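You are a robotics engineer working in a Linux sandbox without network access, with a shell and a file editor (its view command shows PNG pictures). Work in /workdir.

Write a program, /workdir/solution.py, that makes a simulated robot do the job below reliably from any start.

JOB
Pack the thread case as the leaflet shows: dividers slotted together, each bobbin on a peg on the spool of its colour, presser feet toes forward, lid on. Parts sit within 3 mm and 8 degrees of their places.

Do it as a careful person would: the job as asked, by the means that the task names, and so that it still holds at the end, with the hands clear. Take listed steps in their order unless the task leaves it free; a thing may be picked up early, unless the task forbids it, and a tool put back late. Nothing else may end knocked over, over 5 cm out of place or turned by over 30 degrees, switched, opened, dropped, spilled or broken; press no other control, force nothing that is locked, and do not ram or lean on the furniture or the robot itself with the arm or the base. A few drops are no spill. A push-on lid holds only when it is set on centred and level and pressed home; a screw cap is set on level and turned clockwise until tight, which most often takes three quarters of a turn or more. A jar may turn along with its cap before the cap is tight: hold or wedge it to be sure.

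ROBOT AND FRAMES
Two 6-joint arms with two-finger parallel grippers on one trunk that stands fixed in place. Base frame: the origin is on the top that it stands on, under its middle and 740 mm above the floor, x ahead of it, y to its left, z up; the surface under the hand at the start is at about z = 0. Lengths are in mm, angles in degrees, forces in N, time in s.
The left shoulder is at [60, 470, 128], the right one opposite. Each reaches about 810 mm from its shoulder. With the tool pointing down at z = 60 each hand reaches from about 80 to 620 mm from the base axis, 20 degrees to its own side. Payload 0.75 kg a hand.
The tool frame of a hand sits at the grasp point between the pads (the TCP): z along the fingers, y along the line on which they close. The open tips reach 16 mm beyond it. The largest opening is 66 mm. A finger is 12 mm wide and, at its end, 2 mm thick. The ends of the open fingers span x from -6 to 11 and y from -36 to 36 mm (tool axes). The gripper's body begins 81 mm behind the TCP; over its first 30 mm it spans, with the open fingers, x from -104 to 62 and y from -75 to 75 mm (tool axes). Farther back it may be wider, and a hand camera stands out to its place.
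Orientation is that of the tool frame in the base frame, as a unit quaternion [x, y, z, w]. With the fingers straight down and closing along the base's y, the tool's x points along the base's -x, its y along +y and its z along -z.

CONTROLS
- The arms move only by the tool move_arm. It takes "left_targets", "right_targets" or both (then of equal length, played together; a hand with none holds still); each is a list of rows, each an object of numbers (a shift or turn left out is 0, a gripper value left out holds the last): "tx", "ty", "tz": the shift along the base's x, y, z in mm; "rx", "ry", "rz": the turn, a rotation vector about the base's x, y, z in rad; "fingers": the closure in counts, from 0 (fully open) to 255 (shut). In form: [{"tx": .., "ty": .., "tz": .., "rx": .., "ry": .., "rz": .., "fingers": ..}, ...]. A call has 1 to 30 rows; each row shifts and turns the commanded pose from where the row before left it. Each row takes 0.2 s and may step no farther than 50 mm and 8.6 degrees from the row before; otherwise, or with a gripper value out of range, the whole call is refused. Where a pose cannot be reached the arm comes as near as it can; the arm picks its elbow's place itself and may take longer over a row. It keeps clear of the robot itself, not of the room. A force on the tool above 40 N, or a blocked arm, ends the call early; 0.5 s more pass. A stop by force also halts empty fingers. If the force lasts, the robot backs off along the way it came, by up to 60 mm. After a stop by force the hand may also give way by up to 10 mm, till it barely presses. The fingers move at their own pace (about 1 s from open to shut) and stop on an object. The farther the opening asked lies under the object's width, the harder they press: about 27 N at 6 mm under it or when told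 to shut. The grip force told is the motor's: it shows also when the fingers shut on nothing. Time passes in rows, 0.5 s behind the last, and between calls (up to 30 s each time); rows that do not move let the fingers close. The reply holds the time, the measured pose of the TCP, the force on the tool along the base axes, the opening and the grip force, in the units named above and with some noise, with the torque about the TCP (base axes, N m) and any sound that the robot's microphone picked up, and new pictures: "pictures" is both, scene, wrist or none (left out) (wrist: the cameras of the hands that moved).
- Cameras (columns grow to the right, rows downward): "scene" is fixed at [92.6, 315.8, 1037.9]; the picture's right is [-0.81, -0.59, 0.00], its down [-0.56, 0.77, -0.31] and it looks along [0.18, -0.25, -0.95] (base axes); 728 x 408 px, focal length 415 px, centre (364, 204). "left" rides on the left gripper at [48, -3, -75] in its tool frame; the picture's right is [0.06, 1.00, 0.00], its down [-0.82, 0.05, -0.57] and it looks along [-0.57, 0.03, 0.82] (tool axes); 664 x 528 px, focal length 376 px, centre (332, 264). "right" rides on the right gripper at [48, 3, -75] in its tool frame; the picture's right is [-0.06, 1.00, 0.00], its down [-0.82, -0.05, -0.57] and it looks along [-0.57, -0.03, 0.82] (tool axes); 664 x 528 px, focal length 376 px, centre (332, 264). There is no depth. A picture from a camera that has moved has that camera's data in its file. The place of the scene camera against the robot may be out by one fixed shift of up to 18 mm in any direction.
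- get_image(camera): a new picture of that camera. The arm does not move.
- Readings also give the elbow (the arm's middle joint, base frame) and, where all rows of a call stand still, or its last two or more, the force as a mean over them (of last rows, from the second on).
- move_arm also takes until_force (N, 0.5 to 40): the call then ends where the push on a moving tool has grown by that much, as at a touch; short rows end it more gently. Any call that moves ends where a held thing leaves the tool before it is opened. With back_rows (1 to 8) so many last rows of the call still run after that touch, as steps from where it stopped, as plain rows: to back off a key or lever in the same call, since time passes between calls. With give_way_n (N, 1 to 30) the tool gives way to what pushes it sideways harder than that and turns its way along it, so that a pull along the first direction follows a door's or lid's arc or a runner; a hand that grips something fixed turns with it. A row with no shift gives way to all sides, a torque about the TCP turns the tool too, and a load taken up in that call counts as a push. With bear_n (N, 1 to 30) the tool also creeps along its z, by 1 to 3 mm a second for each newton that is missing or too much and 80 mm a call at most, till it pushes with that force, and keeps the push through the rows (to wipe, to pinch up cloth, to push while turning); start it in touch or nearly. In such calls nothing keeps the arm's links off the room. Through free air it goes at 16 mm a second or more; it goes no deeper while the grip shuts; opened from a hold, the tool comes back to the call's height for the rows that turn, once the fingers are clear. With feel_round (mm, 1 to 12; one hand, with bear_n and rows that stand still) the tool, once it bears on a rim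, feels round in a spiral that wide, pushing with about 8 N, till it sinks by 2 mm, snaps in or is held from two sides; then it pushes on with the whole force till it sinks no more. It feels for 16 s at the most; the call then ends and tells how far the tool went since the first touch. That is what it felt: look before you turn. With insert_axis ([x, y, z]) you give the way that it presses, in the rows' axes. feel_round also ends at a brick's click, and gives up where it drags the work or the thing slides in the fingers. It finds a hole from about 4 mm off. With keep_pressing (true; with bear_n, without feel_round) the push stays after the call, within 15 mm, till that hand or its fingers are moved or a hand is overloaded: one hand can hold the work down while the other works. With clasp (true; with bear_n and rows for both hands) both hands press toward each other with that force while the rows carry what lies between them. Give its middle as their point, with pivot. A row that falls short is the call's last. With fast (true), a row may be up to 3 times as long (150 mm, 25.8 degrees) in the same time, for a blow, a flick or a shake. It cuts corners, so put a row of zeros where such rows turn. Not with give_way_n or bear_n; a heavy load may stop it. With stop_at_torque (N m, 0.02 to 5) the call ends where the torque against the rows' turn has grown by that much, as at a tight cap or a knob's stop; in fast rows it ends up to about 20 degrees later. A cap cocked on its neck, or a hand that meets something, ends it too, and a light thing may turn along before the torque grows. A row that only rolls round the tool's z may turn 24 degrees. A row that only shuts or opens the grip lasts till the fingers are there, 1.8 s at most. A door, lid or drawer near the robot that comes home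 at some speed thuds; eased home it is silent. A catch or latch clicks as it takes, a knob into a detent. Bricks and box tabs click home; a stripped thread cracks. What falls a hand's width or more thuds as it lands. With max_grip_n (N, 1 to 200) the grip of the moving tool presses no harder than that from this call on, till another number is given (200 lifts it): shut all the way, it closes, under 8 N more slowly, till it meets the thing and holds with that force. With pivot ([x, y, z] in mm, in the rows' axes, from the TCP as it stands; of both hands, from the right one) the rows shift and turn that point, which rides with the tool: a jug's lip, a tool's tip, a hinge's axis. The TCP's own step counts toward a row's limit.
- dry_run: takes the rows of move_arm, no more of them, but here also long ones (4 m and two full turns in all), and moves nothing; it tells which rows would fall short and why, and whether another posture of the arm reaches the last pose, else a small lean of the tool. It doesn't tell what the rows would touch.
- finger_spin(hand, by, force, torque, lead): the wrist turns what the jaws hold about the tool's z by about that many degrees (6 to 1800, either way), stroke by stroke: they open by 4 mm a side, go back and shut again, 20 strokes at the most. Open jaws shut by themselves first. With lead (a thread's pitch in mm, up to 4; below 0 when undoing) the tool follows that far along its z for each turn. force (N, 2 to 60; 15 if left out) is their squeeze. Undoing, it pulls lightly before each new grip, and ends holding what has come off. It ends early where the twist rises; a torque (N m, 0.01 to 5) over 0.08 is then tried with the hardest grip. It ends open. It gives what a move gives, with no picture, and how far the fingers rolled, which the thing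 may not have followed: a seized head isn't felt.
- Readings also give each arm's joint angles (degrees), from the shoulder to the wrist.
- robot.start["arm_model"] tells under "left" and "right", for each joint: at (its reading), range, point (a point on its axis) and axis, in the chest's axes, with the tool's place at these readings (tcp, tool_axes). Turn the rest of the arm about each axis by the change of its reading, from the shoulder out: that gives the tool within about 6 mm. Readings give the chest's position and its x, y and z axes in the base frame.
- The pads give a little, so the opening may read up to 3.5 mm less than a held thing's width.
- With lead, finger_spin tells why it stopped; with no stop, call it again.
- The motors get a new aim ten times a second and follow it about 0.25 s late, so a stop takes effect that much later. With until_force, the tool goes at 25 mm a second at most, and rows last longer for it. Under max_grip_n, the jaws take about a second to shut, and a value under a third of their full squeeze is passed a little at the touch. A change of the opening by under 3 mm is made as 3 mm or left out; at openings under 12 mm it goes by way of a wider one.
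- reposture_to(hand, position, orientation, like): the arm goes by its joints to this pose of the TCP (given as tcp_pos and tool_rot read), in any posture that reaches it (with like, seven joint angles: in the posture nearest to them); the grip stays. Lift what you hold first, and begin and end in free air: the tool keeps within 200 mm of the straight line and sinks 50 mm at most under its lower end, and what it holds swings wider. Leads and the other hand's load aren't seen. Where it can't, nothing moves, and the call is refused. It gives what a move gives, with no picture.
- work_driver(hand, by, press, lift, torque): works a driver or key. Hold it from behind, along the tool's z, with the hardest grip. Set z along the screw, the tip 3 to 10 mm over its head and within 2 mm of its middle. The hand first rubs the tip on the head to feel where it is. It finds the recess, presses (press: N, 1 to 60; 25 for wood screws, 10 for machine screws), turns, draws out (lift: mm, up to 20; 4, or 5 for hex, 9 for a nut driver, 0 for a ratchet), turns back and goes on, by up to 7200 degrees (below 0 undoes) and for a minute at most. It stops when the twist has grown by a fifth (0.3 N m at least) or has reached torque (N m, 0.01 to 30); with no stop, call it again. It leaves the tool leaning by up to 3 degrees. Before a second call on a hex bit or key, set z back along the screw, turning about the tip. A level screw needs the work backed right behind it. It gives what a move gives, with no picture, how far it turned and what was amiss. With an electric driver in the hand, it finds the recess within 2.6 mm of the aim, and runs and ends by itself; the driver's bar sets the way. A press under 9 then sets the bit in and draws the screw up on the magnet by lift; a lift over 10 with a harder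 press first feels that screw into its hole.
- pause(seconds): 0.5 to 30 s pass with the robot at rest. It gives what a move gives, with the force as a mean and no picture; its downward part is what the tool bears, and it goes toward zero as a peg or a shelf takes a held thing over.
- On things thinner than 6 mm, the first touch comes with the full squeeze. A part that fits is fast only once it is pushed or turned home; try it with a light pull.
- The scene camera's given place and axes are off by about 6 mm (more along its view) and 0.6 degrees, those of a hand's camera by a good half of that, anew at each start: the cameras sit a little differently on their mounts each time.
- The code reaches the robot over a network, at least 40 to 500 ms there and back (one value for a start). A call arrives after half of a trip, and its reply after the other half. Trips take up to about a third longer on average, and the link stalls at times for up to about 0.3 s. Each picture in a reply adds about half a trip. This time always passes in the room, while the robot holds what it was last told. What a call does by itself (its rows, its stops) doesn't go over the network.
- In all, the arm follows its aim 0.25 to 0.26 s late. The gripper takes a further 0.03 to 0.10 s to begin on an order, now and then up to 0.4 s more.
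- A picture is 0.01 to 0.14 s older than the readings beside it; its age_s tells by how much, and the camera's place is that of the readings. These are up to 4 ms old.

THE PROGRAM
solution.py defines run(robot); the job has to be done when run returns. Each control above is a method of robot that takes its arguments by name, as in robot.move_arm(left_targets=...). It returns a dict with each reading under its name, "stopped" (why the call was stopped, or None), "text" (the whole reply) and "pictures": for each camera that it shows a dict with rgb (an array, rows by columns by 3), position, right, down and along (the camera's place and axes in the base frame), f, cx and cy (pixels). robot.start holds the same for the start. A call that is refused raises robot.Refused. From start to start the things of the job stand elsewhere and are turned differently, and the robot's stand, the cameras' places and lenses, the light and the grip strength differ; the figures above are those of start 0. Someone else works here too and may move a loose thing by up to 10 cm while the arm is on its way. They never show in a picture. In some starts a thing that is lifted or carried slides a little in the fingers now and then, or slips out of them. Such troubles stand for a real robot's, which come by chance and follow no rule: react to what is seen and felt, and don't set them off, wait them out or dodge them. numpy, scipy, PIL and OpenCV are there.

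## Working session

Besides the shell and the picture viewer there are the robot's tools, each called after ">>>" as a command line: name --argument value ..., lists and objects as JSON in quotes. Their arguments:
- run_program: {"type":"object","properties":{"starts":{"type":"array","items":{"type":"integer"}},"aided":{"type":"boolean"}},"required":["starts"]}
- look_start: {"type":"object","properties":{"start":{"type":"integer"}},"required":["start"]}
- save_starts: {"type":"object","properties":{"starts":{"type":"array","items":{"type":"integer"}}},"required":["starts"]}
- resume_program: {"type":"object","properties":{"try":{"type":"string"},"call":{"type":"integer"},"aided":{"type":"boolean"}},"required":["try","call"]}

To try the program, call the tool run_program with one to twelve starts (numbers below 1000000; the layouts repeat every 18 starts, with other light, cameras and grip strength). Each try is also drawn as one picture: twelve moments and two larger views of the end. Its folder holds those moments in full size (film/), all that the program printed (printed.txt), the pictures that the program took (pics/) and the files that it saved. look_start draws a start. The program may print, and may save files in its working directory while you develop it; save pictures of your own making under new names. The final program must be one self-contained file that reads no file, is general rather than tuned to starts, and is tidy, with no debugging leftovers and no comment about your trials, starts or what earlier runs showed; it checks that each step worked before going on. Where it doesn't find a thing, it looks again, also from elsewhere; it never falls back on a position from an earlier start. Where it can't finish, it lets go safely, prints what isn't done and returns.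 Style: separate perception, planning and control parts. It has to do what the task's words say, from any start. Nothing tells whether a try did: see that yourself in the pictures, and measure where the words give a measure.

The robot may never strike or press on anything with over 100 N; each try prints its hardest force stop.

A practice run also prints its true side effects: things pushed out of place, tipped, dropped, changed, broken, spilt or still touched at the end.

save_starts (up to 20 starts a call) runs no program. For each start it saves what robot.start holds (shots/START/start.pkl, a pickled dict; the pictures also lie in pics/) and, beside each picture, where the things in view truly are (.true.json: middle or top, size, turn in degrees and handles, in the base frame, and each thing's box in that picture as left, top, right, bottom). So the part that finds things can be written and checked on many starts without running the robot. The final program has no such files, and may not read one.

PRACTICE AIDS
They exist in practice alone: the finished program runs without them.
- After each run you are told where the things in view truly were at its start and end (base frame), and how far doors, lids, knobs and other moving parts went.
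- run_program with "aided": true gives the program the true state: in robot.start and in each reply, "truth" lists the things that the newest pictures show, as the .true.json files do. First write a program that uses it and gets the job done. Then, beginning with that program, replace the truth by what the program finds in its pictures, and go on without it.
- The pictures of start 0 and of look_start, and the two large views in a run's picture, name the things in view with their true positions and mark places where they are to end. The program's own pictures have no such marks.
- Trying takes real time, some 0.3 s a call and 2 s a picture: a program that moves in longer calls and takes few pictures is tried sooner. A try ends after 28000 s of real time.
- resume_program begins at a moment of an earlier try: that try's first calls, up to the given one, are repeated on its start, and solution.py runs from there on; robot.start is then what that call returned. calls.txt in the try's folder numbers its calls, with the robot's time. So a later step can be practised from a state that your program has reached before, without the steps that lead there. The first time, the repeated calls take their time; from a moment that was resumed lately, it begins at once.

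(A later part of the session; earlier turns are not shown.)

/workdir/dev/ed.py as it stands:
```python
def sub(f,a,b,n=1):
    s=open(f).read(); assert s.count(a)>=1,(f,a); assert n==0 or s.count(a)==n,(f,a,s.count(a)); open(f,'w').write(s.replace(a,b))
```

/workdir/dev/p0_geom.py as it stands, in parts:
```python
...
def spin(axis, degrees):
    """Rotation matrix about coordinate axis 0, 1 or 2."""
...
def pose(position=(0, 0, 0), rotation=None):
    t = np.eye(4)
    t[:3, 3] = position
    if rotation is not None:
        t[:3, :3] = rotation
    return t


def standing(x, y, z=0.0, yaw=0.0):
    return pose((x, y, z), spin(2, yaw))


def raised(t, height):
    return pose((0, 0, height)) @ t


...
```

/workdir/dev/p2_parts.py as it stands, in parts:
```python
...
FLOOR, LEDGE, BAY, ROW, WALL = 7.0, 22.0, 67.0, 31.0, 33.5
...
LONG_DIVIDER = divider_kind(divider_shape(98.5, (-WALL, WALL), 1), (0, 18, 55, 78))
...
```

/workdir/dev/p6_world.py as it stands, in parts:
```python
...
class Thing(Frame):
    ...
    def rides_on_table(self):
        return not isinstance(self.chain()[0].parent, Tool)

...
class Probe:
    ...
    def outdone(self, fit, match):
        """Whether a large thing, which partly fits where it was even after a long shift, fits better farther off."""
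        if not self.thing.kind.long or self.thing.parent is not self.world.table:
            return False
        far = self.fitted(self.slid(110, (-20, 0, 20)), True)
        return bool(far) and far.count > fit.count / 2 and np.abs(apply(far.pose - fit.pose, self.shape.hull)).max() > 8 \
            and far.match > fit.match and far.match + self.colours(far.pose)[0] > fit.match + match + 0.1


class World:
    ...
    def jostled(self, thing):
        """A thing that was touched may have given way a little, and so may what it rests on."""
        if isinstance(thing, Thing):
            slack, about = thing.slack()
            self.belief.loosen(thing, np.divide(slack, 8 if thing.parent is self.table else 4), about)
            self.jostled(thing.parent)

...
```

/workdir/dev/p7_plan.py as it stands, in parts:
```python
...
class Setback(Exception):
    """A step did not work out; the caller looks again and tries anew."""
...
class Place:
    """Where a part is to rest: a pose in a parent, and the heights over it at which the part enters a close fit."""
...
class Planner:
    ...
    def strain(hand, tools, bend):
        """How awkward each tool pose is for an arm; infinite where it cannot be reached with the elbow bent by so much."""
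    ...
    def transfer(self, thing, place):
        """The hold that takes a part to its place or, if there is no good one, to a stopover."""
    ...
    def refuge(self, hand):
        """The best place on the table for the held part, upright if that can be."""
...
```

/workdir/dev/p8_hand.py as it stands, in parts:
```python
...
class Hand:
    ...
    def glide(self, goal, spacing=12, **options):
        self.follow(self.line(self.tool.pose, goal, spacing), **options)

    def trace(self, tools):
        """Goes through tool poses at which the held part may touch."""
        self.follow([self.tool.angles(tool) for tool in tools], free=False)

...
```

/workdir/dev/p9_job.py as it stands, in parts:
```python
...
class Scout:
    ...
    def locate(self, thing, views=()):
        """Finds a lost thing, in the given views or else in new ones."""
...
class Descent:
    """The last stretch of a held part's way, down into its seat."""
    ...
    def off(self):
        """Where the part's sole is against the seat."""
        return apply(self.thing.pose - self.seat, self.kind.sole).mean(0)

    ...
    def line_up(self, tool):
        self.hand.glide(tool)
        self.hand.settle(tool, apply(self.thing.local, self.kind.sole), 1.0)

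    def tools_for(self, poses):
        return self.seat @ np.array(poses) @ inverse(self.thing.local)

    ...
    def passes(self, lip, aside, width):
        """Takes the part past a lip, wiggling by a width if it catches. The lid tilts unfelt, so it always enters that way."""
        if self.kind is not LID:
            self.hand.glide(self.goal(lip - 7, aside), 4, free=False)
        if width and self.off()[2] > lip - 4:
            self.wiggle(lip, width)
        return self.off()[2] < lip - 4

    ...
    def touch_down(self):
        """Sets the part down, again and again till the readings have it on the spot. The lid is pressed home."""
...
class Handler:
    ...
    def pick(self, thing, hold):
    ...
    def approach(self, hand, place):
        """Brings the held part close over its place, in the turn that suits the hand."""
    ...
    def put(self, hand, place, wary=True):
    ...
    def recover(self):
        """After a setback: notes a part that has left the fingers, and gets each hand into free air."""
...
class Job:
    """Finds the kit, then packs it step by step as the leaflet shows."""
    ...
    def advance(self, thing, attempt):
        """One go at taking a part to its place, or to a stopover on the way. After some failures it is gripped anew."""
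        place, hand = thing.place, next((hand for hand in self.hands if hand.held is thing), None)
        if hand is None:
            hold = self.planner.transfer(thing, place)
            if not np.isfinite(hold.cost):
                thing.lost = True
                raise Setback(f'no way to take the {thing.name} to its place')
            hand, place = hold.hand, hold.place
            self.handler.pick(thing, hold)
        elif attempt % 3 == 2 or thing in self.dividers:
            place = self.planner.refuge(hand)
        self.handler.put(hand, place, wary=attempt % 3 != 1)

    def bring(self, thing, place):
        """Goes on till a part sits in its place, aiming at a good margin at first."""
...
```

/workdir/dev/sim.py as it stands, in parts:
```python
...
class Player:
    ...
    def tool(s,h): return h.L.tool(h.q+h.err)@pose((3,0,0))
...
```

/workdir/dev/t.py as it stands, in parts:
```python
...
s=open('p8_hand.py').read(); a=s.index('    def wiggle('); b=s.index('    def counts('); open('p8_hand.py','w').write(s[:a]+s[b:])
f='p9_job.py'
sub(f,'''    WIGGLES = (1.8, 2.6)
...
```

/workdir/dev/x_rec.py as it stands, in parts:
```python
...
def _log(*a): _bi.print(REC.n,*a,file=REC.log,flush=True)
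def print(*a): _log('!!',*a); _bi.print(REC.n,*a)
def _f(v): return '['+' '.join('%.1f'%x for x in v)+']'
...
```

```bash
cd /workdir/dev; cat p2_parts.py p4_belief.py
```

```text
# ============================================================================
# The parts of the kit (mm; each frame has its origin under the part's middle)
# ============================================================================

TABLE, PLASTER, PAPER, INK = (165, 158, 138), (165, 161, 150), (218, 212, 196), (132, 125, 110)
WHITE, STEEL, BLACK, GOLD = (207, 204, 192), (192, 187, 174), (48, 48, 46), (172, 128, 45)
RED, TEAL, PURPLE = (162, 45, 47), (44, 124, 116), (108, 65, 128)
YELLOW, BLUE, MIRROR, GLASS = (207, 189, 124), (66, 88, 128), (205, 204, 198), (140, 140, 123)
BEECH, OAK, WALNUT, FELT = (165, 137, 97), (143, 116, 82), (90, 67, 50), (58, 64, 59)

FLOOR, LEDGE, BAY, ROW, WALL = 7.0, 22.0, 67.0, 31.0, 33.5
SLANT = pose(rotation=spin(0, -30))


def darker(colour, share):
    return tuple(np.multiply(colour, share))


def case_shape():
    """The label is on the front wall, at -y."""
    boxes = [((-99.5, 99.5), (-60.5, 60.5), (0, FLOOR), FELT), ((-36, 36), (-69, -68.5), (4, 20), WHITE)]
    for s in (-1, 1):
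        for x, y, z in ((107.5, 68.5, (0, LEDGE)), (103.5, 64.5, (LEDGE, 29.5))):
            boxes += [((-x, x), (s * 60.5, s * y), z, WALNUT), ((s * 99.5, s * x), (-60.5, 60.5), z, WALNUT)]
        for rib in np.array([(-6, -2.9), (2.9, 6)]):
            boxes.append(((s * 99.5, s * 94.7), rib, (FLOOR, 28.5), WALNUT))
            boxes += [(rib + x, (s * 60.5, s * 55.7), (FLOOR, 28.5), WALNUT) for x in (-WALL, WALL)]
    return Shape(boxes)


def leaflet_shape():
    """The leaning board with its pictures; it faces -y."""
    boxes = [((-212, 212), (0, 3), (z, z + 44), PAPER, SLANT) for z in range(0, 308, 44)]
    boxes.append(((-212, 212), (3, 170), (0, 1), darker(PAPER, 0.7)))
    prints = [((-191, -116), (206, 240), FELT), ((-68, 14), (26, 74), darker(INK, 0.7)), ((70, 179), (16, 84), darker(INK, 0.8)),
              ((-181, -123), (22, 58), INK), ((103, 198), (101, 156), INK)]
    prints += [((x - 37, x + 37), (204, 240), INK) for x in (-52, 50, 152)]
    prints += [((x - 35, x + 35), (110, 148), INK) for x in (-152, -51, 50)]
    return Shape(boxes + [(x, (-0.1, 0), z, colour, SLANT) for x, z, colour in prints])


def rack_shape():
    spans = ((-54, -42.6), (-37.4, -2.6), (2.6, 37.4), (42.6, 54))
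    return Shape([((-60, 60), (-56, 56), (0, 10), darker(OAK, 0.75))]
                 + [((x - 6.8, x + 6.8), y, (10, 17.7), darker(OAK, 0.85)) for x in (-42, 42) for y in spans])


def divider_shape(half, notches, side):
    """A plate with chamfered notches in its upper (side 1) or lower (side -1) half."""
    ends = np.r_[-half, np.add.outer(notches, (-2.6, 2.6)).ravel(), half]
    inward = np.r_[0, np.tile((-1.5, 1.5), len(notches)), 0]
    back, root, neck, mouth = 12 + side * np.array([-12, -0.5, 10.5, 12])
    boxes = [((-half, half), (-2, 2), (back, root), BEECH)]
    boxes += [(x, (-2, 2), z, BEECH) for xs, z in ((ends, (root, neck)), (ends + inward, (neck, mouth))) for x in xs.reshape(-1, 2)]
    return Shape(boxes + [((-1.06, 1.06), (-2, 2), (-1.06, 1.06), BEECH, pose((x, 0, neck), spin(1, 45))) for x in (ends + inward)[1:-1]])


def spool_shape(colour):
    return Shape(cones=[(0, 2, 21.9, 21.9, darker(WHITE, 0.7)), (2, 51, 21.4, 21.4, colour), (51, 56, 21.4, 17.9, colour),
                        (56, 57.95, 13.95, 13.95, WHITE), (57.95, 58, 4.7, 4.7, darker(WHITE, 0.33))])


def peg_shape():
    return Shape(cones=[(0, 2.5, 2.6, 3.5, WHITE), (2.5, 16.1, 3.5, 3.5, WHITE), (16.1, 24.3, 10.5, 10.5, WHITE),
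                        (24.3, 36, 2.6, 2.6, WHITE), (36, 38, 2.6, 1.6, WHITE)])


def bobbin_shape(colour):
    return Shape(cones=[(0, 1, 12.5, 12.5, colour), (1, 10, 11.2, 11.2, colour), (10, 10.95, 12.5, 12.5, colour),
                        (10.95, 11, 3, 3, darker(colour, 0.4))])


def oil_shape():
    return Shape(cones=[(0, 46, 20.8, 20.8, YELLOW), (46, 50.5, 20.8, 18.6, YELLOW), (50.5, 55.4, 18.6, 9.4, YELLOW),
                        (55.4, 63.7, 9.5, 9.5, WHITE), (63.7, 78, 4.3, 2, RED)])


def tin_shape():
    return Shape(cones=[(0, 35.7, 22.8, 22.8, BLUE), (35.7, 45, 23.1, 23.1, MIRROR)])


def block_shape():
    boxes = [((-29.5, 29.5), (-23, 23), (0, 28.2), OAK), ((-26, 26), (-19, 19), (28.2, 28.3), darker(OAK, 0.66))]
    for s in (-1, 1):
        boxes.append(((-29.5, 29.5), (s * 18.9, s * 23), (28.2, 38), OAK))
        boxes += [((s * a, s * b), (-18.9, 18.9), (28.2, 38), OAK) for a, b in ((6.9, 12.1), (25.9, 29.5))]
    return Shape(boxes)


def foot_shape(colour):
    """The toes point along -y."""
    boxes = [((-6, 6), (-1, 18), (0, 3.8), colour), ((-3.85, 3.85), (0, 10.8), (3.8, 23.5), colour)]
    boxes += [((-3.85, 3.85), y, (23.5, 38), colour) for y in ((0, 3.2), (7.6, 10.8))]
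    for x in ((-6, -1.1), (1.1, 6)):
        boxes += [(x, (-11, -1), (0, 3.8), colour), (x, (-8, 0), (0, 3.8), colour, pose((0, -11, 0), spin(0, -28)))]
    return Shape(boxes)


class Grip:
    """Where the pads press on a part, by what yaw from its y axis they close, and how wide it is there.

    A grip across corners is not square: it will do to move the part on the table, but not to fit it.
    """

    def __init__(self, point, yaw, width, cost=0.0):
        self.point, self.yaw, self.width, self.cost = np.array(point, float), yaw, width, cost
        self.square = yaw % 90 == 0


class Kind:
    """A sort of part: its shape, its symmetry, the ways it can lie and the ways to hold it.

    Its lips are the heights over its seat at which it may catch. It is captive if the seat holds it on all sides.
    """

    def __init__(self, shape, folds=1, tumbles=(), grips=(), force=15.0, lips=(), captive=False, mass=0.0):
        self.shape, self.grips, self.force, self.lips, self.captive = shape, grips, force, lips, captive
        self.turns = np.array([standing(0, 0, 0, yaw) for yaw in np.arange(0, 360, 15 if shape.round else 360 / folds)])
        self.mark, self.loads, self.rests, self.mass = shape, [[]], [np.eye(4)], mass
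        for axis, angle in tumbles:
            turn = spin(axis, angle)
            self.rests.append(pose(np.r_[-(turn @ shape.middle)[:2], -(shape.hull @ turn[2]).min()], turn))
        low, high = shape.hull.min(0), shape.hull.max(0)
        self.sole = np.array([low, (*high[:2], 0)]) * (not shape.round)
        self.long = shape.radius > 50
        self.skin = lattice(np.c_[low, high], 15) if self.long else shape.hull


def divider_kind(shape, offsets):
    grips = [Grip((s * x, 0, 14), 0, 4, x / 40) for x in offsets for s in ((-1, 1) if x else (1,))]
    return Kind(shape, 2, [(0, 90), (0, 180)], grips, force=27, lips=[23, 11.5], captive=True)


def spool_kind(colour):
    return Kind(spool_shape(colour), 1, [(1, 90), (1, 180)], [Grip((0, 0, 38), 0, 43.5), Grip((0, 0, 46), 0, 43.5, 0.6)])


def bobbin_kind(colour):
    grips = [Grip((0, 0, 4), 0, 25), Grip((0, 0, 6.5), 0, 25, 0.5)]
    return Kind(bobbin_shape(colour), 1, [(1, 90)], grips, force=20, lips=[14], captive=True)


def foot_kind(colour):
    grips = [Grip((0, 5.4, z), yaw, width, cost) for z, cost in ((20, 0), (27, 0.3), (33, 0.8))
             for yaw, width in ((90, 7.7), (0, 10.8))]
    for side in (-1, 1):
        grips += [Grip((0, 5.4, 20), 45 * side, 13.1, 4), Grip((3.7 * side, 5.4, 19), 0, 10.8, 2)]
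    return Kind(foot_shape(colour), 1, [(1, 93), (1, -93), (0, -101), (0, 119)], grips, force=25, lips=[10], captive=True)


POLE = Kind(Shape(cones=[(0, 8, 52, 52, BLACK), (8, 600, 34, 34, BLACK)]))
ARM_BASE = Kind(Shape(cones=[(0, 22, 108, 108, BLACK), (22, 170, 86, 86, BLACK)]))
BACK_WALL = Kind(Shape([((x, x + 200), (186, 260), (0, 600), PLASTER) for x in range(-800, 800, 200)]))
CASE = Kind(case_shape())
LEAFLET = Kind(leaflet_shape())
RACK = Kind(rack_shape(), 2)
BOBBIN_STRIP = Kind(Shape([((-83, 83), (-25.5, 25.5), (0, 16), darker(OAK, 0.93))]), 2)
PEG_STRIP = Kind(Shape([((-82, 82), (-27.7, 27.7), (0, 26), OAK)]), 2)
LONG_DIVIDER = divider_kind(divider_shape(98.5, (-WALL, WALL), 1), (0, 18, 55, 78))
SHORT_DIVIDER = divider_kind(divider_shape(59.5, (0,), -1), (16, 25, 42))
DIVIDERS = LONG_DIVIDER, SHORT_DIVIDER
SPOOLS = {'red': spool_kind(RED), 'teal': spool_kind(TEAL), 'purple': spool_kind(PURPLE)}
BOBBINS = {'red': bobbin_kind(RED), 'teal': bobbin_kind(TEAL), 'purple': bobbin_kind(PURPLE)}
FEET = {'gold': foot_kind(GOLD), 'white': foot_kind(STEEL), 'black': foot_kind(BLACK)}
PEG = Kind(peg_shape(), 1, [(1, 66), (1, 90), (1, 120)], [Grip((0, 0, 23.7), 0, 21)], force=20, lips=[16], captive=True)
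OIL = Kind(oil_shape(), 1, [(1, 90)], [Grip((0, 0, 35), 0, 42), Grip((0, 0, 41), 0, 42, 0.6)], force=10)
TIN = Kind(tin_shape(), 1, [(1, 90), (1, 180)], [Grip((0, 0, 32), 0, 46), Grip((0, 0, 39), 0, 46, 0.6)])
BLOCK = Kind(block_shape(), 2, [(0, 90), (1, 90), (0, 180)],
             [Grip((0, 0, 31), 0, 46), Grip((0, 0, 31), 90, 59, 0.4), Grip((0, 0, 34), 90, 59, 0.8)], force=20, lips=[23])
HANDLE = ((-36, 36), (-7.8, 7.8), (73, 97.7), BLACK)
LID = Kind(Shape([((-107.8, 107.8), (-68.6, 68.6), (0, 73), GLASS), HANDLE]), 2, (), [Grip((0, 0, 83), 0, 16)], force=27, lips=[7.5], mass=0.55)
LID.mark = Shape([HANDLE])

RACK_SLOTS = [standing(0, y, 10) for y in (-40, 0, 40)]
BOBBIN_POSTS = [standing(x, 0, 24) for x in (-58, 0, 58)]
RACK.loads = [[(kind.shape, slot) for kind, slot in zip((SHORT_DIVIDER, SHORT_DIVIDER, LONG_DIVIDER), RACK_SLOTS)]]
BOBBIN_STRIP.loads = [[(kind.shape, BOBBIN_POSTS[i - first]) for i, kind in enumerate(BOBBINS.values())] for first in range(3)]
SEATS = [(RACK, RACK_SLOTS, (LONG_DIVIDER, SHORT_DIVIDER)),
         (BOBBIN_STRIP, BOBBIN_POSTS, tuple(BOBBINS.values())),
         (PEG_STRIP, [standing(x, 0, 10) for x in (-56, 0, 56)], (PEG,))]


# ============================================================================
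# Perception: one Kalman filter over the arms' errors, the cameras and all things
# ============================================================================

class Frame:
    """A pose in a parent frame (None is the base), whose doubt the filter keeps."""

    scale = None

    def __init__(self, parent, local):
        self.parent, self.local = parent, local

    def link(self):
        """The pose in the parent, and how it steps with this frame's unknowns."""
        return self.local, np.eye(6)

    def correct(self, step):
        self.local = self.local @ nudge(step)

    @property
    def pose(self):
        return self.local if self.parent is None else self.parent.pose @ self.local


class Tool(Frame):
    """Where the fingers truly are: the motors' readings with fixed, load-bound and passing errors.

    Much of the fixed error is a twist of the whole arm, which turns the fingers but hardly shifts them.
    """

    FIXED = (0.5, 0.5, 0.55, 1.0, 2.2, 2.5)
    TWIST = (-1.15, -0.3, 0, 3, 0, 0)
    SAG = (0.001, 0.03, 0.05, 0.3, 0.4, 0.001)
    PASSING = np.array([0.05, 0.06, 0.08, 0.1, 0.1, 0.1])
    DRIFT = 0.015
    DOUBT = np.vstack([np.diag(np.r_[FIXED, SAG, PASSING, 1, 0.5, 1]), np.r_[TWIST, np.zeros(15)]])

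    def __init__(self, linkage, q):
        self.parent, self.linkage, self.q = None, linkage, q
        self.errors = np.r_[np.zeros(18), 3, 0, 0]
        self.correct(0)

    def error_at(self, q):
        return self.errors[:6] + self.errors[6:12] * self.linkage.loads(q) + self.errors[12:18]

    def pose_at(self, q):
        return self.linkage.tool(q + self.error_at(q)) @ pose(self.errors[18:])

    def angles(self, tools):
        """The readings at which the fingers are truly at these poses."""
        q = self.linkage.angles(tools @ pose(-self.errors[18:]))
        return q - self.error_at(q - self.errors[:6] if q.ndim == 1 else self.q)

    def link(self):
        joints = np.kron(np.eye(2), self.local[:3, :3].T) @ self.linkage.slopes(self.q + self.error_at(self.q))
        return self.local, np.hstack([joints, joints * self.linkage.loads(self.q), joints, np.eye(6, 3)])

    def correct(self, step):
        self.errors = self.errors + step
        self.local = self.pose_at(self.q)


class Scale:
    """By how many percent a sort of thing looks larger than its model, about a point in it."""

    def __init__(self, centre):
        self.centre, self.excess = centre, 0.0

    def correct(self, step):
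        self.excess += step[0]


class Belief:
    """The joint doubt about all frames."""

    PICTURE_FLOOR = np.diag([0.12, 0.12, 0.2, 0.12, 0.12, 0.08]) ** 2

    def __init__(self):
        self.cov, self.slots = np.zeros((0, 0)), {}

    def add(self, frame, doubt):
        first, size = len(self.cov), np.shape(doubt)[-1]
        self.slots[frame] = slice(first, first + size)
        self.cov = np.pad(self.cov, (0, size))
        self.loosen(frame, doubt)
        return frame

    def remove(self, frame):
        gone = self.slots.pop(frame)
        self.cov = np.delete(np.delete(self.cov, gone, 0), gone, 1)
        size = gone.stop - gone.start
        self.slots = {other: slice(slot.start - size, slot.stop - size) if slot.start > gone.start else slot
                      for other, slot in self.slots.items()}

    def loosen(self, frame, doubt, about=None):
        """Adds doubt (a value for each unknown, or rows of joint steps), in the frame's own axes or those of a pose in it."""
        slot, steps = self.slots[frame], np.diag(doubt) if np.ndim(doubt) == 1 else doubt
        steps = steps if about is None else steps @ carry_step(about).T
        self.cov[slot, slot] += steps.T @ steps

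    def in_base(self, frame):
        if frame is None:
            return np.eye(4), np.zeros((6, len(self.cov)))
        (t, slopes), (local, own) = self.in_base(frame.parent), frame.link()
        slopes = carry_step(inverse(local)) @ slopes
        slopes[:, self.slots[frame]] += own
        return t @ local, slopes

    def between(self, a, b):
        """The pose of b in a, and how it steps with all unknowns."""
        (ta, slopes_a), (tb, slopes_b) = self.in_base(a), self.in_base(b)
        t = inverse(ta) @ tb
        return t, slopes_b - carry_step(inverse(t)) @ slopes_a

    def apparent(self, a, b):
        """The same, as it seems to a camera at a: what looks larger seems nearer."""
        t, slopes = self.between(a, b)
        if b.scale:
            ray = apply(t, b.scale.centre) / 100
            slopes[:3, self.slots[b.scale]] -= (ray @ t[:3, :3])[:, None]
            t = pose(-ray * b.scale.excess) @ t
        return t, slopes

    def guess(self, a, b):
        t, slopes = self.apparent(a, b)
        return t, slopes @ self.cov @ slopes.T

    def observe(self, a, b, fit):
        """Takes in a measured pose of b in a."""
        blur = np.linalg.inv(np.eye(6) + fit.information @ self.PICTURE_FLOOR)
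        information, pull = blur @ fit.information, blur @ fit.pull
        total = np.zeros(len(self.cov))
        for _ in range(3):
            t, slopes = self.apparent(a, b)
            shared = self.cov @ slopes.T
            gain = shared @ np.linalg.inv(np.eye(6) + information @ slopes @ shared)
            step = gain @ (pull - information @ (step_of(inverse(fit.pose) @ t) - slopes @ total)) - total
            total += step
            for frame, slot in self.slots.items():
                frame.correct(step[slot])
        self.cov -= gain @ information @ shared.T
        self.cov = (self.cov + self.cov.T) / 2

    def attach(self, frame, parent):
        """Hangs a frame on a new parent, right where it is."""
        t, slopes = self.between(parent, frame)
        slot, shared = self.slots[frame], slopes @ self.cov
        self.cov[slot], self.cov[:, slot] = shared, shared.T
        self.cov[slot, slot] = shared @ slopes.T
        frame.parent, frame.local = parent, t

    def turn(self, frame, by):
        """Describes the same body by another frame, which lies at a pose in the old one."""
        slot, carry = self.slots[frame], carry_step(inverse(by))
        self.cov[slot] = carry @ self.cov[slot]
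        self.cov[:, slot] = self.cov[:, slot] @ carry.T
        frame.local = frame.local @ by

    def put(self, frame, parent, local, doubt, about=None):
        """Forgets what was known of a frame and sets it at a pose in a parent."""
        if frame in self.slots:
            self.remove(frame)
        frame.parent, frame.local = parent, local
        self.loosen(self.add(frame, np.zeros(6)), doubt, about)

    def moved(self, tool, q):
        """New readings: the passing errors fade with the way that each joint went."""
        kept = np.exp(-np.abs(q - tool.q) / 4 - 0.3 * (np.abs(q - tool.q).max() > 0.15))
        rows = np.arange(len(self.cov))[self.slots[tool]][12:18]
        self.cov[rows] *= kept[:, None]
        self.cov[:, rows] *= kept
        self.cov[rows, rows] += (1 - kept ** 2) * tool.PASSING ** 2
        self.cov[rows - 12, rows - 12] += tool.DRIFT ** 2 * np.abs(q - tool.q)
        tool.q = q
        tool.correct(np.r_[np.zeros(12), (kept - 1) * tool.errors[12:18], np.zeros(3)])
```

```bash
cd /workdir/dev; cat x_rec.py x_tuck_tail.py build.py; cat tr.py
```

```text
# ---- development only: records every reply and logs the steps, so that a try can be replayed offline
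import pickle as _pk, traceback as _tb, time as _time, re as _re, builtins as _bi
np.set_printoptions(suppress=True,linewidth=200,precision=1)
class _Rec:
    def __init__(s,robot):
        s.r=robot; s.start=robot.start; s.Refused=robot.Refused; s.live=type(robot).__name__!='Player'; s.n=0; s.pics=0
        s.log=open('log.txt' if s.live or 'sim_' in _os.getcwd() else '/tmp/replay_log.txt','w'); s.f=None; s.ovl=s.live and open('ovl.pkl','wb'); s.put('start',{},robot.start)
    def put(s,name,kw,rep):
        s.last=rep; s.pics+=bool(rep.get('pictures'))
        if not s.live: return
        if s.n%100==0: s.f=open('rec%02d.pkl'%(s.n//100),'wb')
        d=dict(rep); d['pictures']={k:{**p,'rgb':cv2.imencode('.png',np.ascontiguousarray(p['rgb']),[cv2.IMWRITE_PNG_COMPRESSION,1])[1]} for k,p in (rep.get('pictures') or {}).items()}
        _pk.dump((name,kw,d),s.f); s.f.flush()
    def __getattr__(s,name):
        f=getattr(s.r,name)
        def call(**kw):
            rep=f(**kw); s.n+=1; s.put(name,kw,rep)
            if rep.get('stopped'): _log('STOPPED',rep['stopped'])
            for l in rep['text'].splitlines():
                if _re.search('sound|heard|thud|click',l) and not _re.search(': *none',l,_re.I): _log('SOUND',l[:150])
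            return rep
        return call
def _log(*a): _bi.print(REC.n,*a,file=REC.log,flush=True)
def print(*a): _log('!!',*a); _bi.print(REC.n,*a)
def _f(v): return '['+' '.join('%.1f'%x for x in v)+']'
def _wrap(cls,name,after=None,before=None):
    f=getattr(cls,name)
    def g(self,*a,**k):
        b=before(self,*a,**k) if before else None
        r=f(self,*a,**k)
        if after: after(self,r,b,*a,**k)
        return r
    setattr(cls,name,g)
_M={}
_wrap(Probe,'nearest',lambda P,r,b:_M.update(near=r))
_wrap(Probe,'shifted',lambda P,r,b,n:_M.update(wide=r))
_wrap(Probe,'colours',lambda P,r,b,t:_M.get('od') or _M.update(col=r))
_wrap(Probe,'outdone',lambda P,r,b,*a:_M.update(far=r),lambda *a:_M.update(od=1))
_FOUND=[]
_wrap(World,'sightings',lambda W,r,b,*a:_FOUND.extend(r))
def _m0(W,v,th,*a,**k): _M.clear(); return W.belief.guess(v.camera,th)[0]
def _m1(W,r,b,v,th,loose=False,wary=False,least=0):
    if loose or wary or th.kind is CASE:
        d=inverse(b)@W.belief.guess(v.camera,th)[0]; n,w=_M.get('near'),_M.get('wide')
        _log('   m',th.name,r,'%.2f %.2f w%.0f%s%s'%((w or n).match if n else 0,*_M['col'],' SHIFT %.2f/%d>%.2f/%d'%(n.match,n.count,w.match,w.count) if w else '',' FAR'*bool(_M.get('far'))) if 'col' in _M else '-',_f(step_of(d)) if r else '')
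        t=inverse(v.camera.pose)@th.pose; P=visible_edges(v,th.kind.shape,t,W.bodies(v.camera,th),W.table_in(v)[:3,2],600)[0]
        if REC.live: _pk.dump((REC.n,th.name,v.project(apply(t,P)).astype('f4'),v.project(apply(t,th.kind.shape.hull)).astype('f4')),REC.ovl); REC.ovl.flush()
_wrap(World,'measure',_m1,_m0)
def _truth(th):
    nm={'case':'thread case','peg':'bobbin peg'}.get(th.name,th.name.replace(' foot',' presser foot') if th.name.endswith('foot') else th.name)
    c=[np.array(t['centre']) for t in REC.last.get('truth') or [] if t['name']==nm]; m=apply(th.pose,th.kind.shape.middle)
    return min((x-m for x in c),key=np.linalg.norm) if c else None
def _wb(H,r,b,v,hand,pl,wary):
    if isinstance(pl.parent,Thing):
        a,c=_truth(hand.held),_truth(pl.parent)
        if a is not None and c is not None: _log('   true-est',_f(a-c))
_wrap(Handler,'watch_both',_wb)
_wrap(Hand,'trace',lambda h,r,b,T:_log('   wiggle miss',_f((h.tool.pose-T[-1])[:3,3]),'F',_f(REC.last[h.side+'_ft_force'])))
def _named():
    d={k:v for k,v in globals().items() if isinstance(v,Kind) or isinstance(v,type) and v.__module__==Kind.__module__}
    for n in ('SPOOLS','BOBBINS','FEET'): d.update({n+c:k for c,k in globals()[n].items()})
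    d['robot']=REC; return d
def _save(J,th,pl):
    ids={id(v):k for k,v in _named().items()}
    class P(_pk.Pickler):
        def persistent_id(s,o): return ids.get(id(o))
    for h in J.hands: h.picture=None
    _log('BRING',th.name,'clock',REC.last.get('clock'),'cpu %d real %d'%(_time.process_time(),_time.time()-_T0))
    if REC.live:
        with open('ck%03d.pkl'%REC.n,'wb') as f: P(f).dump(J)
def _load(path):
    d=_named()
    class U(_pk.Unpickler):
        def persistent_load(s,k): return d[k]
    return U(open(path,'rb')).load()
_wrap(Job,'bring',None,_save)
def _off(th): o=inverse(th.place.pose)@th.pose; return _f(np.r_[apply(o-np.eye(4),(0,0,th.kind.shape.middle[2])),tilt_of(o),wrap(yaw_of(o),360/len(th.kind.turns))*(not th.kind.shape.round)])
_wrap(Job,'inspect',lambda J,r,b:_log('INSPECT',*['%s%s'%(t.name[0]+t.name.split()[-1][:2],_f((t.pose-t.ideal())[:2,3])) for t in J.contents],[t.name for t in r]))
import os as _os
_ONLY={}; _bring=Job.bring
def _b2(J,th,pl):
    if _re.search(_ONLY.get(_os.getcwd().split('start')[-1],''),th.name): return _bring(J,th,pl)
    th.place=pl; Job.inspect=lambda J:[]
Job.bring=_b2
_RESUME=None; _T0=_time.time()
_wrap(World,'find',lambda W,r,b,th,views,*a,**k:_log('find',th.name,len(views),'%.2f'%r,[(round(float(s.score),2),*s.pose[:2,3].round().astype(int).tolist(),round(tilt_of(s.pose))) for s in sorted(_FOUND,key=lambda s:-s.score)[:1 if r>.75 else 3]]),lambda *a,**k:_FOUND.clear())
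_wrap(Handler,'pick',lambda H,r,b,th,h:_log(' picked gap %.1f'%h.hand.gap,_f(step_of(h.grasp@th.local))),
      lambda H,th,h:_log('PICK',th.name,h.hand.side,'cost %.1f'%h.cost,_f(th.pose[:3,3]),'grip',_f(h.grip.point),h.grip.yaw,'lean %.0f'%(180-tilt_of(th.pose@h.grasp)),'to',getattr(h.place.parent,'name','table')))
_wrap(Handler,'put',lambda H,r,th,hand,pl,**k:_log(' put off',_f(np.r_[(inverse(pl.pose)@th.pose)[:3,3],tilt_of(inverse(pl.pose)@th.pose),wrap(yaw_of(inverse(pl.pose)@th.pose),360/len(th.kind.turns))])),lambda H,hand,pl,**k:hand.held)
def _g1(h,r,b,goal,*a,**k):
    if k.get('free') is False: _log('   g miss',_f((h.tool.pose-goal)[:3,3]),'F',_f(REC.last[h.side+'_ft_force']))
_wrap(Hand,'glide',_g1)
_wrap(Hand,'settle',lambda h,r,n,goal,P,*w:_log('   settle',REC.n-n,*[_f(x) for x in apply(h.tool.pose-goal,P)]),lambda h,*a:REC.n)
# ---- events for the shadow replay
def _things(J): return [J.case,J.lid,J.leaflet,J.block,*J.cans,*J.dividers,*J.pegs,*J.spools,*J.bobbins,*J.feet,*J.holders,J.world.table,J.world,J.handler,J.world.belief,*J.hands,J.world.wall,J]
_EV=dict(f=None,depth=0,views=0)
def _event(cls,name):
    f=getattr(cls,name)
    def g(self,*a,**k):
        if _EV['f'] and not _EV['depth']:
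            ids={id(o):i for i,o in enumerate(_things(JOB))}
            class P(_pk.Pickler):
                def persistent_id(s,o): return ('view',o.tag) if isinstance(o,View) else 'Place' if o is Place else ids.get(id(o))
            P(_EV['f']).dump((REC.n,self,name,() if name in('read','overhead_view') else a,k,[t.lost for t in _things(JOB)[:24]],[t.place for t in _things(JOB)[:24]])); _EV['f'].flush()
        _EV['depth']+=1
        try: r=f(self,*a,**k)
        finally: _EV['depth']-=1
        if name.endswith('_view'): r.tag=REC.n
        return r
    setattr(cls,name,g)
for _c,_ns in ((Hand,'read hold'),(World,'hand_view overhead_view kept discard measure find take_up set jostled set_down square_up'),(Handler,'watch watch_both watch_place check'),(Belief,'attach')):
    for _n in _ns.split():
        if hasattr(_c,_n): _event(_c,_n)
_wrap(World,'face_case',lambda W,r,b,*a:_log('LABEL %.0f'%r))
_wrap(Descent,'passes',lambda D,r,b,lip,aside,w:r or w or _log('   peck failed',_f(aside)))
_wrap(Planner,'opening',lambda P,r,b,h:_log('   opening +%.0f'%(r-h.gap)))
_survey,_run=surveyed_job,run
def surveyed_job(robot):
    global JOB
    JOB=_load(_RESUME) if _RESUME else _survey(robot)
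    if REC.live: _EV['f']=open('events.pkl','wb')
    return JOB
_fill=Job.fill
def _f2(J,things,spots):
    done=[t for t in things if _RESUME and J.in_place(t)]
    left=[s for s in spots if not any(t.place.parent is s[0] and np.allclose(t.place.local,s[1]) for t in done)]
    if left: _fill(J,[t for t in things if t not in done],left)
Job.fill=_f2
def _lid_truth(J):
    if not REC.last.get('truth') or not J.lid.seated(): return
    for h in J.hands: J.scout.park(h); h.snap()
    h=J.hands[0]; J.scout.parked.discard(h); eye=J.world.overhead.pose[:3,3]
    for x,y in ((-110,60),(110,60),(-70,90),(70,90),(0,120),(-150,0)):
        with contextlib.suppress(Setback):
            p=apply(J.case.pose,(x,y,60)); p=p+(eye-p)*.3
            h.follow(J.planner.route(h,J.planner.within_reach(h,heading(p-(0,0,100),-60,0)),h.gap))
            T={t['name']:t for t in REC.get_image(camera='scene')['truth']}
            if any('lid' in k for k in T): break
    _log('TRUTH',len(T),{k:[t[a] for a in ('centre','yaw','tilt','foot_top_z')] for k,t in T.items() if 'lid' in k or 'tin' in k or 'case' in k})
_wrap(Job,'wind_up',None,_lid_truth)
def run(robot):
    global REC
    REC=_Rec(robot)
    try: _run(REC)
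    except EOFError: raise
    except Exception: print(' | '.join(l.strip() for l in _tb.format_exc().splitlines() if l.strip(' ^~'))[-330:]); _log(_tb.format_exc())
    import resource as _rs
    print('pics',REC.pics,'cpu %.0f'%_time.process_time(),'real %d'%(_time.time()-_T0),'MB',_rs.getrusage(0).ru_maxrss//1000)
_BIAS=[np.eye(4)]
Descent.seat=property(lambda D:D.place.pose@(_BIAS[0] if D.final else np.eye(4))@D.turn)
def _old(D):
    D.line_up(D.goal(D.place.depth+4)); D.wiggle(D.place.depth,1.8)
    return D.off()[2]<D.place.depth-4 and D.passes(D.place.lips[1],(0,0),1.8)
def _pack(J):
    rng=np.random.default_rng(int(_re.findall(r'\d+',_os.getcwd())[-1])); H=J.handler
    for th,spot,N in ((J.dividers[0],standing(0,0,FLOOR),15),(J.dividers[1],standing(-WALL,0,FLOOR,90),12)):
        pl=th.place=Place(J.case,spot,th.kind.lips,30)
        for i in range(N):
            try:
                hand=next((h for h in J.hands if h.held),None)
                if hand is None:
                    for t in (J.case,th):
                        if t.lost: J.scout.locate(t)
                    hold=J.planner.transfer(th,pl); hand=hold.hand; H.pick(th,hold)
                D=H.approach(hand,pl); e=rng.uniform(-1,1,3)*(1.3,1.0,0.3); _BIAS[0]=standing(e[0],e[1],0,e[2]); mode=i%3; vis=-np.sign(th.local[0,0])
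                ok=_old(D) if mode==2 else D.tuck(vis*(1,-1)[mode])
                z=D.off()[2]; ok=ok and D.touch_down(); _BIAS[0]=np.eye(4)
                _log('TRIAL',th.name[:4],mode,int(bool(ok)),_f(e),'z %.1f %.1f'%(z,D.off()[2]))
                J.world.jostled(th); J.world.jostled(J.case); J.world.jostled(J.case)
                hand.glide(raised(hand.tool.pose,pl.depth+8-D.off()[2]),free=False)
                if not ok or i%4==3 or i==N-1: H.put(hand,J.planner.refuge(hand)); _log('REGRIP')
            except Setback as e:
                _BIAS[0]=np.eye(4); print(e); H.recover()
        if th.kind is LONG_DIVIDER: J.bring(th,pl)
Job.pack=_pack; Job.wind_up=lambda J:None
# usage: build.py [tail ...]  -> writes ../solution.py (parts + optional dev tails)
import glob,sys
src=''.join(open(f).read() for f in sorted(glob.glob('/workdir/dev/p[0-9]_*.py')))
for t in sys.argv[1:2]: src+='\n\n'+open(f'/workdir/dev/{t}.py').read()
only=dict(a.split('=') for a in sys.argv if '=' in a); sys.argv=[a for a in sys.argv if '=' not in a]
if only: src+='_ONLY=%r\n'%only
if len(sys.argv)>2: src+='_RESUME=%r\n'%('/workdir/runs/%s/ck%03d.pkl'%(sys.argv[2],int(sys.argv[3])))
compile(src,'solution.py','exec')
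open('/workdir/solution.py','w').write(src); print(len(src.splitlines()),'lines')
import glob,re,sys,collections
T=collections.defaultdict(list)
for r in sorted(glob.glob(f'/workdir/runs/{sys.argv[1]}_start*')):
    L=re.findall(r'(\d+) TRIAL (\w+) (\d) (\d) \[(.*)\] z (\S+) (\S+)',open(r+'/log.txt').read())
    for n,nm,m,ok,e,z,z2 in L: T[nm,m].append(int(ok))
    print(r[-3:],len(L),'regrips',open(r+'/log.txt').read().count('REGRIP'),' | '.join(f'{n} {nm[0]}{m} [{e}] {z}'.replace('0.','.') for n,nm,m,ok,e,z,z2 in L if ok=='0'))
for k in sorted(T): print(k,sum(T[k]),len(T[k]))
```

```bash
cd /workdir/dev; sed -n 1,175p p0_geom.py; grep -n "AREA" p*.py
```

```text
import contextlib
import functools
import itertools

import cv2
import numpy as np
from scipy import linalg, ndimage
from scipy.spatial.transform import Rotation


# ============================================================================
# Geometry
# ============================================================================

def spin(axis, degrees):
    """Rotation matrix about coordinate axis 0, 1 or 2."""
    c, s = np.cos(np.radians(degrees)), np.sin(np.radians(degrees))
    i, j = (axis + 1) % 3, (axis + 2) % 3
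    m = np.eye(3)
    m[i, i], m[i, j], m[j, i], m[j, j] = c, -s, s, c
    return m


def pose(position=(0, 0, 0), rotation=None):
    t = np.eye(4)
    t[:3, 3] = position
    if rotation is not None:
        t[:3, :3] = rotation
    return t


def standing(x, y, z=0.0, yaw=0.0):
    return pose((x, y, z), spin(2, yaw))


def raised(t, height):
    return pose((0, 0, height)) @ t


def inverse(t):
    return pose(-t[:3, :3].T @ t[:3, 3], t[:3, :3].T)


def apply(t, points):
    return np.asarray(points, float) @ t[:3, :3].T + t[:3, 3]


def nudge(step):
    """Pose of a step: shift in mm, then rotation vector in degrees."""
    return pose(step[:3], cv2.Rodrigues(np.radians(np.asarray(step[3:], float)))[0])


def step_of(t):
    return np.r_[t[:3, 3], Rotation.from_matrix(t[:3, :3]).as_rotvec(degrees=True)]


def carry_step(t):
    """Matrix that turns a small step in frame t into the same step in its parent frame."""
    r, m = t[:3, :3], np.zeros((6, 6))
    m[:3, :3] = m[3:, 3:] = r
    m[:3, 3:] = np.cross(t[:3, 3], r.T).T * np.pi / 180
    return m


def yaw_of(t):
    return float(np.degrees(np.arctan2(t[1, 0], t[0, 0])))


def tilt_of(t):
    return float(np.degrees(np.arccos(np.clip(t[2, 2], -1, 1))))


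def unit(v):
    v = np.asarray(v, float)
    return v / np.maximum(np.linalg.norm(v, axis=-1, keepdims=True), 1e-9)


def wrap(degrees, period=360.0):
    return (degrees + period / 2) % period - period / 2


def lattice(spans, spacing):
    """Points all over the surface of a box ((x0, x1), (y0, y1), (z0, z1))."""
    spans = np.sort(spans)
    ticks = [np.linspace(a, b, int(np.ceil((b - a) / spacing)) + 1) for a, b in spans]
    points = np.stack(np.meshgrid(*ticks), -1).reshape(-1, 3)
    return points[((points == spans[:, 0]) | (points == spans[:, 1])).any(1)]


class Shape:
    """A rigid body made of boxes and of cones that stand along its z axis.

    A box is ((x0, x1), (y0, y1), (z0, z1), colour[, pose]), a cone (z0, z1, r0, r1, colour).
    """

    def __init__(self, boxes=(), cones=()):
        spans = np.array([np.sort(b[:3]) for b in boxes], float).reshape(-1, 3, 2)
        frames = [(b[4] if len(b) > 4 else np.eye(4)) @ pose(s.mean(1)) for b, s in zip(boxes, spans)]
        self.frames = np.array(frames).reshape(-1, 4, 4)
        self.halves = (spans[:, :, 1] - spans[:, :, 0]) / 2
        self.cones = np.array([c[:4] for c in cones], float).reshape(-1, 4)
        self.colours = np.array([b[3] for b in boxes] + [c[4] for c in cones], float)
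        corners = np.array([(i, j, k) for i in (-1, 1) for j in (-1, 1) for k in (-1, 1)])
        ring = np.array([(np.cos(a), np.sin(a)) for a in np.arange(16) * np.pi / 8])
        self.solids = [apply(f, corners * h) for f, h in zip(self.frames, self.halves)]
        self.solids += [np.vstack([np.c_[ring * r, np.full(16, z)] for z, r in (c[::2], c[1::2])]) for c in self.cones]
        self.hull = np.vstack(self.solids)
        self.middle = (self.hull.min(0) + self.hull.max(0)) / 2
        self.radius = np.linalg.norm(self.hull - self.middle, axis=1).max()
        self.height = self.hull[:, 2].max()
        self.round = not boxes

    def cast(self, eye, rays):
        """First hit of each ray from the eye: distance in ray lengths, normal and colour."""
        depths, normals = [], []
        if len(self.halves):
            turn = self.frames[:, :3, :3]
            start = np.einsum('mij,mi->mj', turn, eye - self.frames[:, :3, 3])[:, None]
            way = rays @ turn + 1e-12
            reach = self.halves[:, None] * np.sign(way)
            enter, leave = (-reach - start) / way, (reach - start) / way
            face, near = enter.argmax(2), enter.max(2)
            depths.append(np.where((near < leave.min(2)) & (near > 0), near, np.inf))
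            facing = -np.sign(np.take_along_axis(way, face[..., None], 2))
            normals.append(turn[np.arange(len(turn))[:, None], :, face] * facing)
        if len(self.cones):
            z0, z1, r0, r1 = self.cones.T[:, :, None]
            slope = (r1 - r0) / (z1 - z0)
            r_eye, r_way = r0 + slope * (eye[2] - z0), slope * rays[:, 2]
            a = (rays[:, :2] ** 2).sum(1) - r_way ** 2 + 1e-12
            b = rays[:, :2] @ eye[:2] - r_eye * r_way
            square = b * b - a * (eye[:2] @ eye[:2] - r_eye ** 2)
            side = (-b - np.sqrt(np.abs(square))) / a
            z = eye[2] + side * rays[:, 2]
            side = np.where((square > 0) & (side > 0) & (z > z0) & (z < z1), side, np.inf)
            falling = rays[:, 2] < 0
            cap = (np.where(falling, z1, z0) - eye[2]) / (rays[:, 2] + 1e-12)
            on_cap = np.linalg.norm(eye[:2] + cap[..., None] * rays[:, :2], axis=2) < np.where(falling, r1, r0)
            cap = np.where(on_cap & (cap > 0), cap, np.inf)
            outward = unit(eye[:2] + np.minimum(side, 1e6)[..., None] * rays[:, :2])
            wall = unit(np.dstack([outward, np.broadcast_to(-slope, side.shape)]))
            depths.append(np.minimum(side, cap))
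            normals.append(np.where((cap < side)[..., None], np.outer(np.where(falling, 1, -1), (0, 0, 1)), wall))
        depths, normals = np.vstack(depths), np.vstack(normals)
        first, each = depths.argmin(0), np.arange(len(rays))
        return depths[first, each], normals[first, each], self.colours[first]

    def edges(self, eye, spacing):
        """Points along all edges and outlines as seen from the eye, their tangents and their solids."""
        found = []

        def line(a, b, solid):
            n = int(np.linalg.norm(b - a) / spacing + 0.5)
            share = (np.arange(n)[:, None] + 0.5) / max(n, 1)
            found.append(np.c_[a + share * (b - a), np.tile(unit(b - a), (n, 1)), np.full(n, solid)])

        for solid, (frame, half) in enumerate(zip(self.frames, self.halves)):
            seen = apply(inverse(frame), eye)
            for axis in np.flatnonzero(half > spacing / 4):
                for signs in ((-1, -1), (-1, 1), (1, -1), (1, 1)):
                    side = np.insert(signs, axis, 0)
                    if np.any(seen * side > half):
                        along = np.eye(3)[axis]
                        line(*apply(frame, [(side - along) * half, (side + along) * half]), solid)
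        bearing, distance = np.arctan2(eye[1], eye[0]), np.hypot(eye[0], eye[1])
        for solid, (z0, z1, r0, r1) in enumerate(self.cones, len(self.halves)):
            for z, r in ((z0, r0), (z1, r1))[int(z1 - z0 < 0.5):]:
                a = np.linspace(0, 2 * np.pi, int(2 * np.pi * r / spacing) + 2)[1:]
                found.append(np.c_[r * np.cos(a), r * np.sin(a), a * 0 + z, -np.sin(a), np.cos(a), a * 0, a * 0 + solid])
            graze = (r0 + (r1 - r0) / (z1 - z0) * (eye[2] - z0)) / max(distance, 1e-6)
            if abs(graze) < 1:
                for a in (bearing - np.arccos(graze), bearing + np.arccos(graze)):
                    line(*(np.array([r * np.cos(a), r * np.sin(a), z]) for z, r in ((z0, r0), (z1, r1))), solid)
        found = np.vstack(found)
        return found[:, :3], found[:, 3:6], found[:, 6].astype(int)
p5_search.py:8:AREA = (-40, 740), (-620, 640)
p5_search.py:148:    grid = np.stack(np.meshgrid(np.arange(*AREA[0], cell), np.arange(*AREA[1], cell), height), -1)[:, :, 0]
p6_world.py:206:        pixels = pixels[(x > AREA[0][0]) & (x < AREA[0][1]) & (np.abs(y) < 560)]
```

```bash
cd /workdir/dev; cat ed.py; python - <<'E'
from ed import sub
sub('p9_job.py','''        place, hand = thing.place, next((hand for hand in self.hands if hand.held is thing), None)
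        if hand is None:
            hold = self.planner.transfer(thing, place)
            if not np.isfinite(hold.cost):
                thing.lost = True
                raise Setback(f'no way to take the {thing.name} to its place')
            hand, place = hold.hand, hold.place
            self.handler.pick(thing, hold)
        elif attempt % 3 == 2 or thing in self.dividers:
            place = self.planner.refuge(hand)
        self.handler.put(hand, place, wary=attempt % 3 != 1)
''','''        place, hand = thing.place, next((hand for hand in self.hands if hand.held is thing), None)
        if hand and (attempt % 3 == 2 or thing in self.dividers):
            self.handler.put(hand, self.planner.refuge(hand))
        if thing.rides_on_table():
            hold = self.planner.transfer(thing, place)
            if not np.isfinite(hold.cost):
                thing.lost = True
                raise Setback(f'no way to take the {thing.name} to its place')
            hand, place = hold.hand, hold.place
            self.handler.pick(thing, hold)
        self.handler.put(hand, place, wary=attempt % 3 != 1)
''')
sub('p6_world.py','''        if not self.thing.kind.long or self.thing.parent is not self.world.table:
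            return False''','''        if not self.thing.kind.long or self.thing.handled or self.thing.parent is not self.world.table:
            return False''')
E
cat > x_tuck_tail.py <<'E'
_BIAS=[np.eye(4)]
Descent.seat=property(lambda D:D.place.pose@(_BIAS[0] if D.final else np.eye(4))@D.turn)
def _tuck(self,A,period,roll):
    T=np.array([(0, -1.8, 3, 14, 0, 0,1), (3, -1.8, 1, 12, .7, .7,1), (25, -1.8, -6, 5, 1, 1,1), (33, 2.5, -6, 4, .3, .7,1), (63, 2.5, -7, -6, .1, 1.1,1), (70, 0, -7, -7, 0, 0,0)])
    end, rows = -np.sign(self.thing.local[0, 0]), np.arange(T[-1, 0] + 1)
    course = np.transpose([np.interp(rows, T[:, 0], column) for column in T.T[1:]])
    course[:, 3:5] *= A*np.sin(2 * np.pi * rows / period)[:, None]
    slope = np.degrees(end / (2 * self.kind.sole[1, 0]))
    opts=[self.tools_for([pose((end * shift, (y1 + y2) / 2, self.place.depth + (z1 + z2) / 2),
             spin(2, slope * (y1 - y2)) @ spin(1, slope * (z2 - z1)) @ spin(0,s*roll*r)) for shift, z1, z2, y1, y2, r in course]) for s in (1,-1)]
    tools=min(opts,key=lambda t:Planner.strain(self.hand,t[:1],8)[0])
    self.line_up(tools[0])
    self.hand.trace(tools[1:])
    return self.off()[2] < self.place.depth - 4 and self.passes(self.place.lips[1], (0, 0), self.WIGGLES[0])
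def _pack(J):
    rng=np.random.default_rng(int(_re.findall(r'\d+',_os.getcwd())[-1])); H=J.handler
    for th,spot,N in ((J.dividers[0],standing(0,0,FLOOR),15),(J.dividers[1],standing(-WALL,0,FLOOR,90),12)):
        pl=th.place=Place(J.case,spot,th.kind.lips,30)
        for i in range(N):
            try:
                if i%3==0: e=rng.uniform(-1,1,3)*(1.3,1.0,0.3); order=rng.permutation(3)
                hand=next((h for h in J.hands if h.held),None)
                if hand is None:
                    for t in (J.case,th):
                        if t.lost: J.scout.locate(t)
                    hold=J.planner.transfer(th,pl); hand=hold.hand; H.pick(th,hold)
                D=H.approach(hand,pl); _BIAS[0]=standing(e[0],e[1],0,e[2]); mode=order[i%3]
                ok=_tuck(D,*((3.2,10,0),(3.2,10,15),(4.8,12,0))[mode])
                z=D.off()[2]; ok=ok and D.touch_down(); _BIAS[0]=np.eye(4)
                _log('TRIAL',th.name[:4],mode,int(bool(ok)),_f(e),'z %.1f %.1f'%(z,D.off()[2]))
                J.world.jostled(th); J.world.jostled(J.case); J.world.jostled(J.case)
                hand.glide(raised(hand.tool.pose,pl.depth+8-D.off()[2]),free=False)
                if not ok or i%4==3 or i==N-1: H.put(hand,J.planner.refuge(hand)); _log('REGRIP')
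            except Setback as x:
                _BIAS[0]=np.eye(4); print(x); H.recover()
        if th.kind is LONG_DIVIDER: J.bring(th,pl)
Job.pack=_pack; Job.wind_up=lambda J:None
E
cat x_rec.py x_tuck_tail.py > x_tuck.py; python build.py x_tuck; timeout 400 python sim.py 2 2>&1 | tail -5; grep TRIAL ../runs/sim_*2/log.txt | tail -30 | cut -c1-90 | tail -8
```

```text
def sub(f,a,b,n=1):
    s=open(f).read(); assert s.count(a)>=1,(f,a); assert n==0 or s.count(a)==n,(f,a,s.count(a)); open(f,'w').write(s.replace(a,b))
2616 lines
2 BAD 18 ['red spool', 'teal spool'] 397c 103s 
../runs/sim_2/log.txt:309 TRIAL shor 1 1 [1.1 -0.1 0.1] z 3.3 -0.1
../runs/sim_2/log.txt:318 TRIAL shor 0 1 [1.1 -0.1 0.1] z 2.7 -0.4
../runs/sim_2/log.txt:327 TRIAL shor 1 1 [-1.0 -0.6 0.2] z 4.0 -1.4
../runs/sim_2/log.txt:338 TRIAL shor 2 1 [-1.0 -0.6 0.2] z 4.3 -1.0
../runs/sim_2/log.txt:360 TRIAL shor 0 1 [-1.0 -0.6 0.2] z 3.6 -0.1
../runs/sim_2/log.txt:369 TRIAL shor 0 1 [0.9 0.3 -0.1] z 4.5 -0.2
../runs/sim_2/log.txt:378 TRIAL shor 1 1 [0.9 0.3 -0.1] z 3.5 -0.2
../runs/sim_2/log.txt:387 TRIAL shor 2 1 [0.9 0.3 -0.1] z 3.3 -0.2
```

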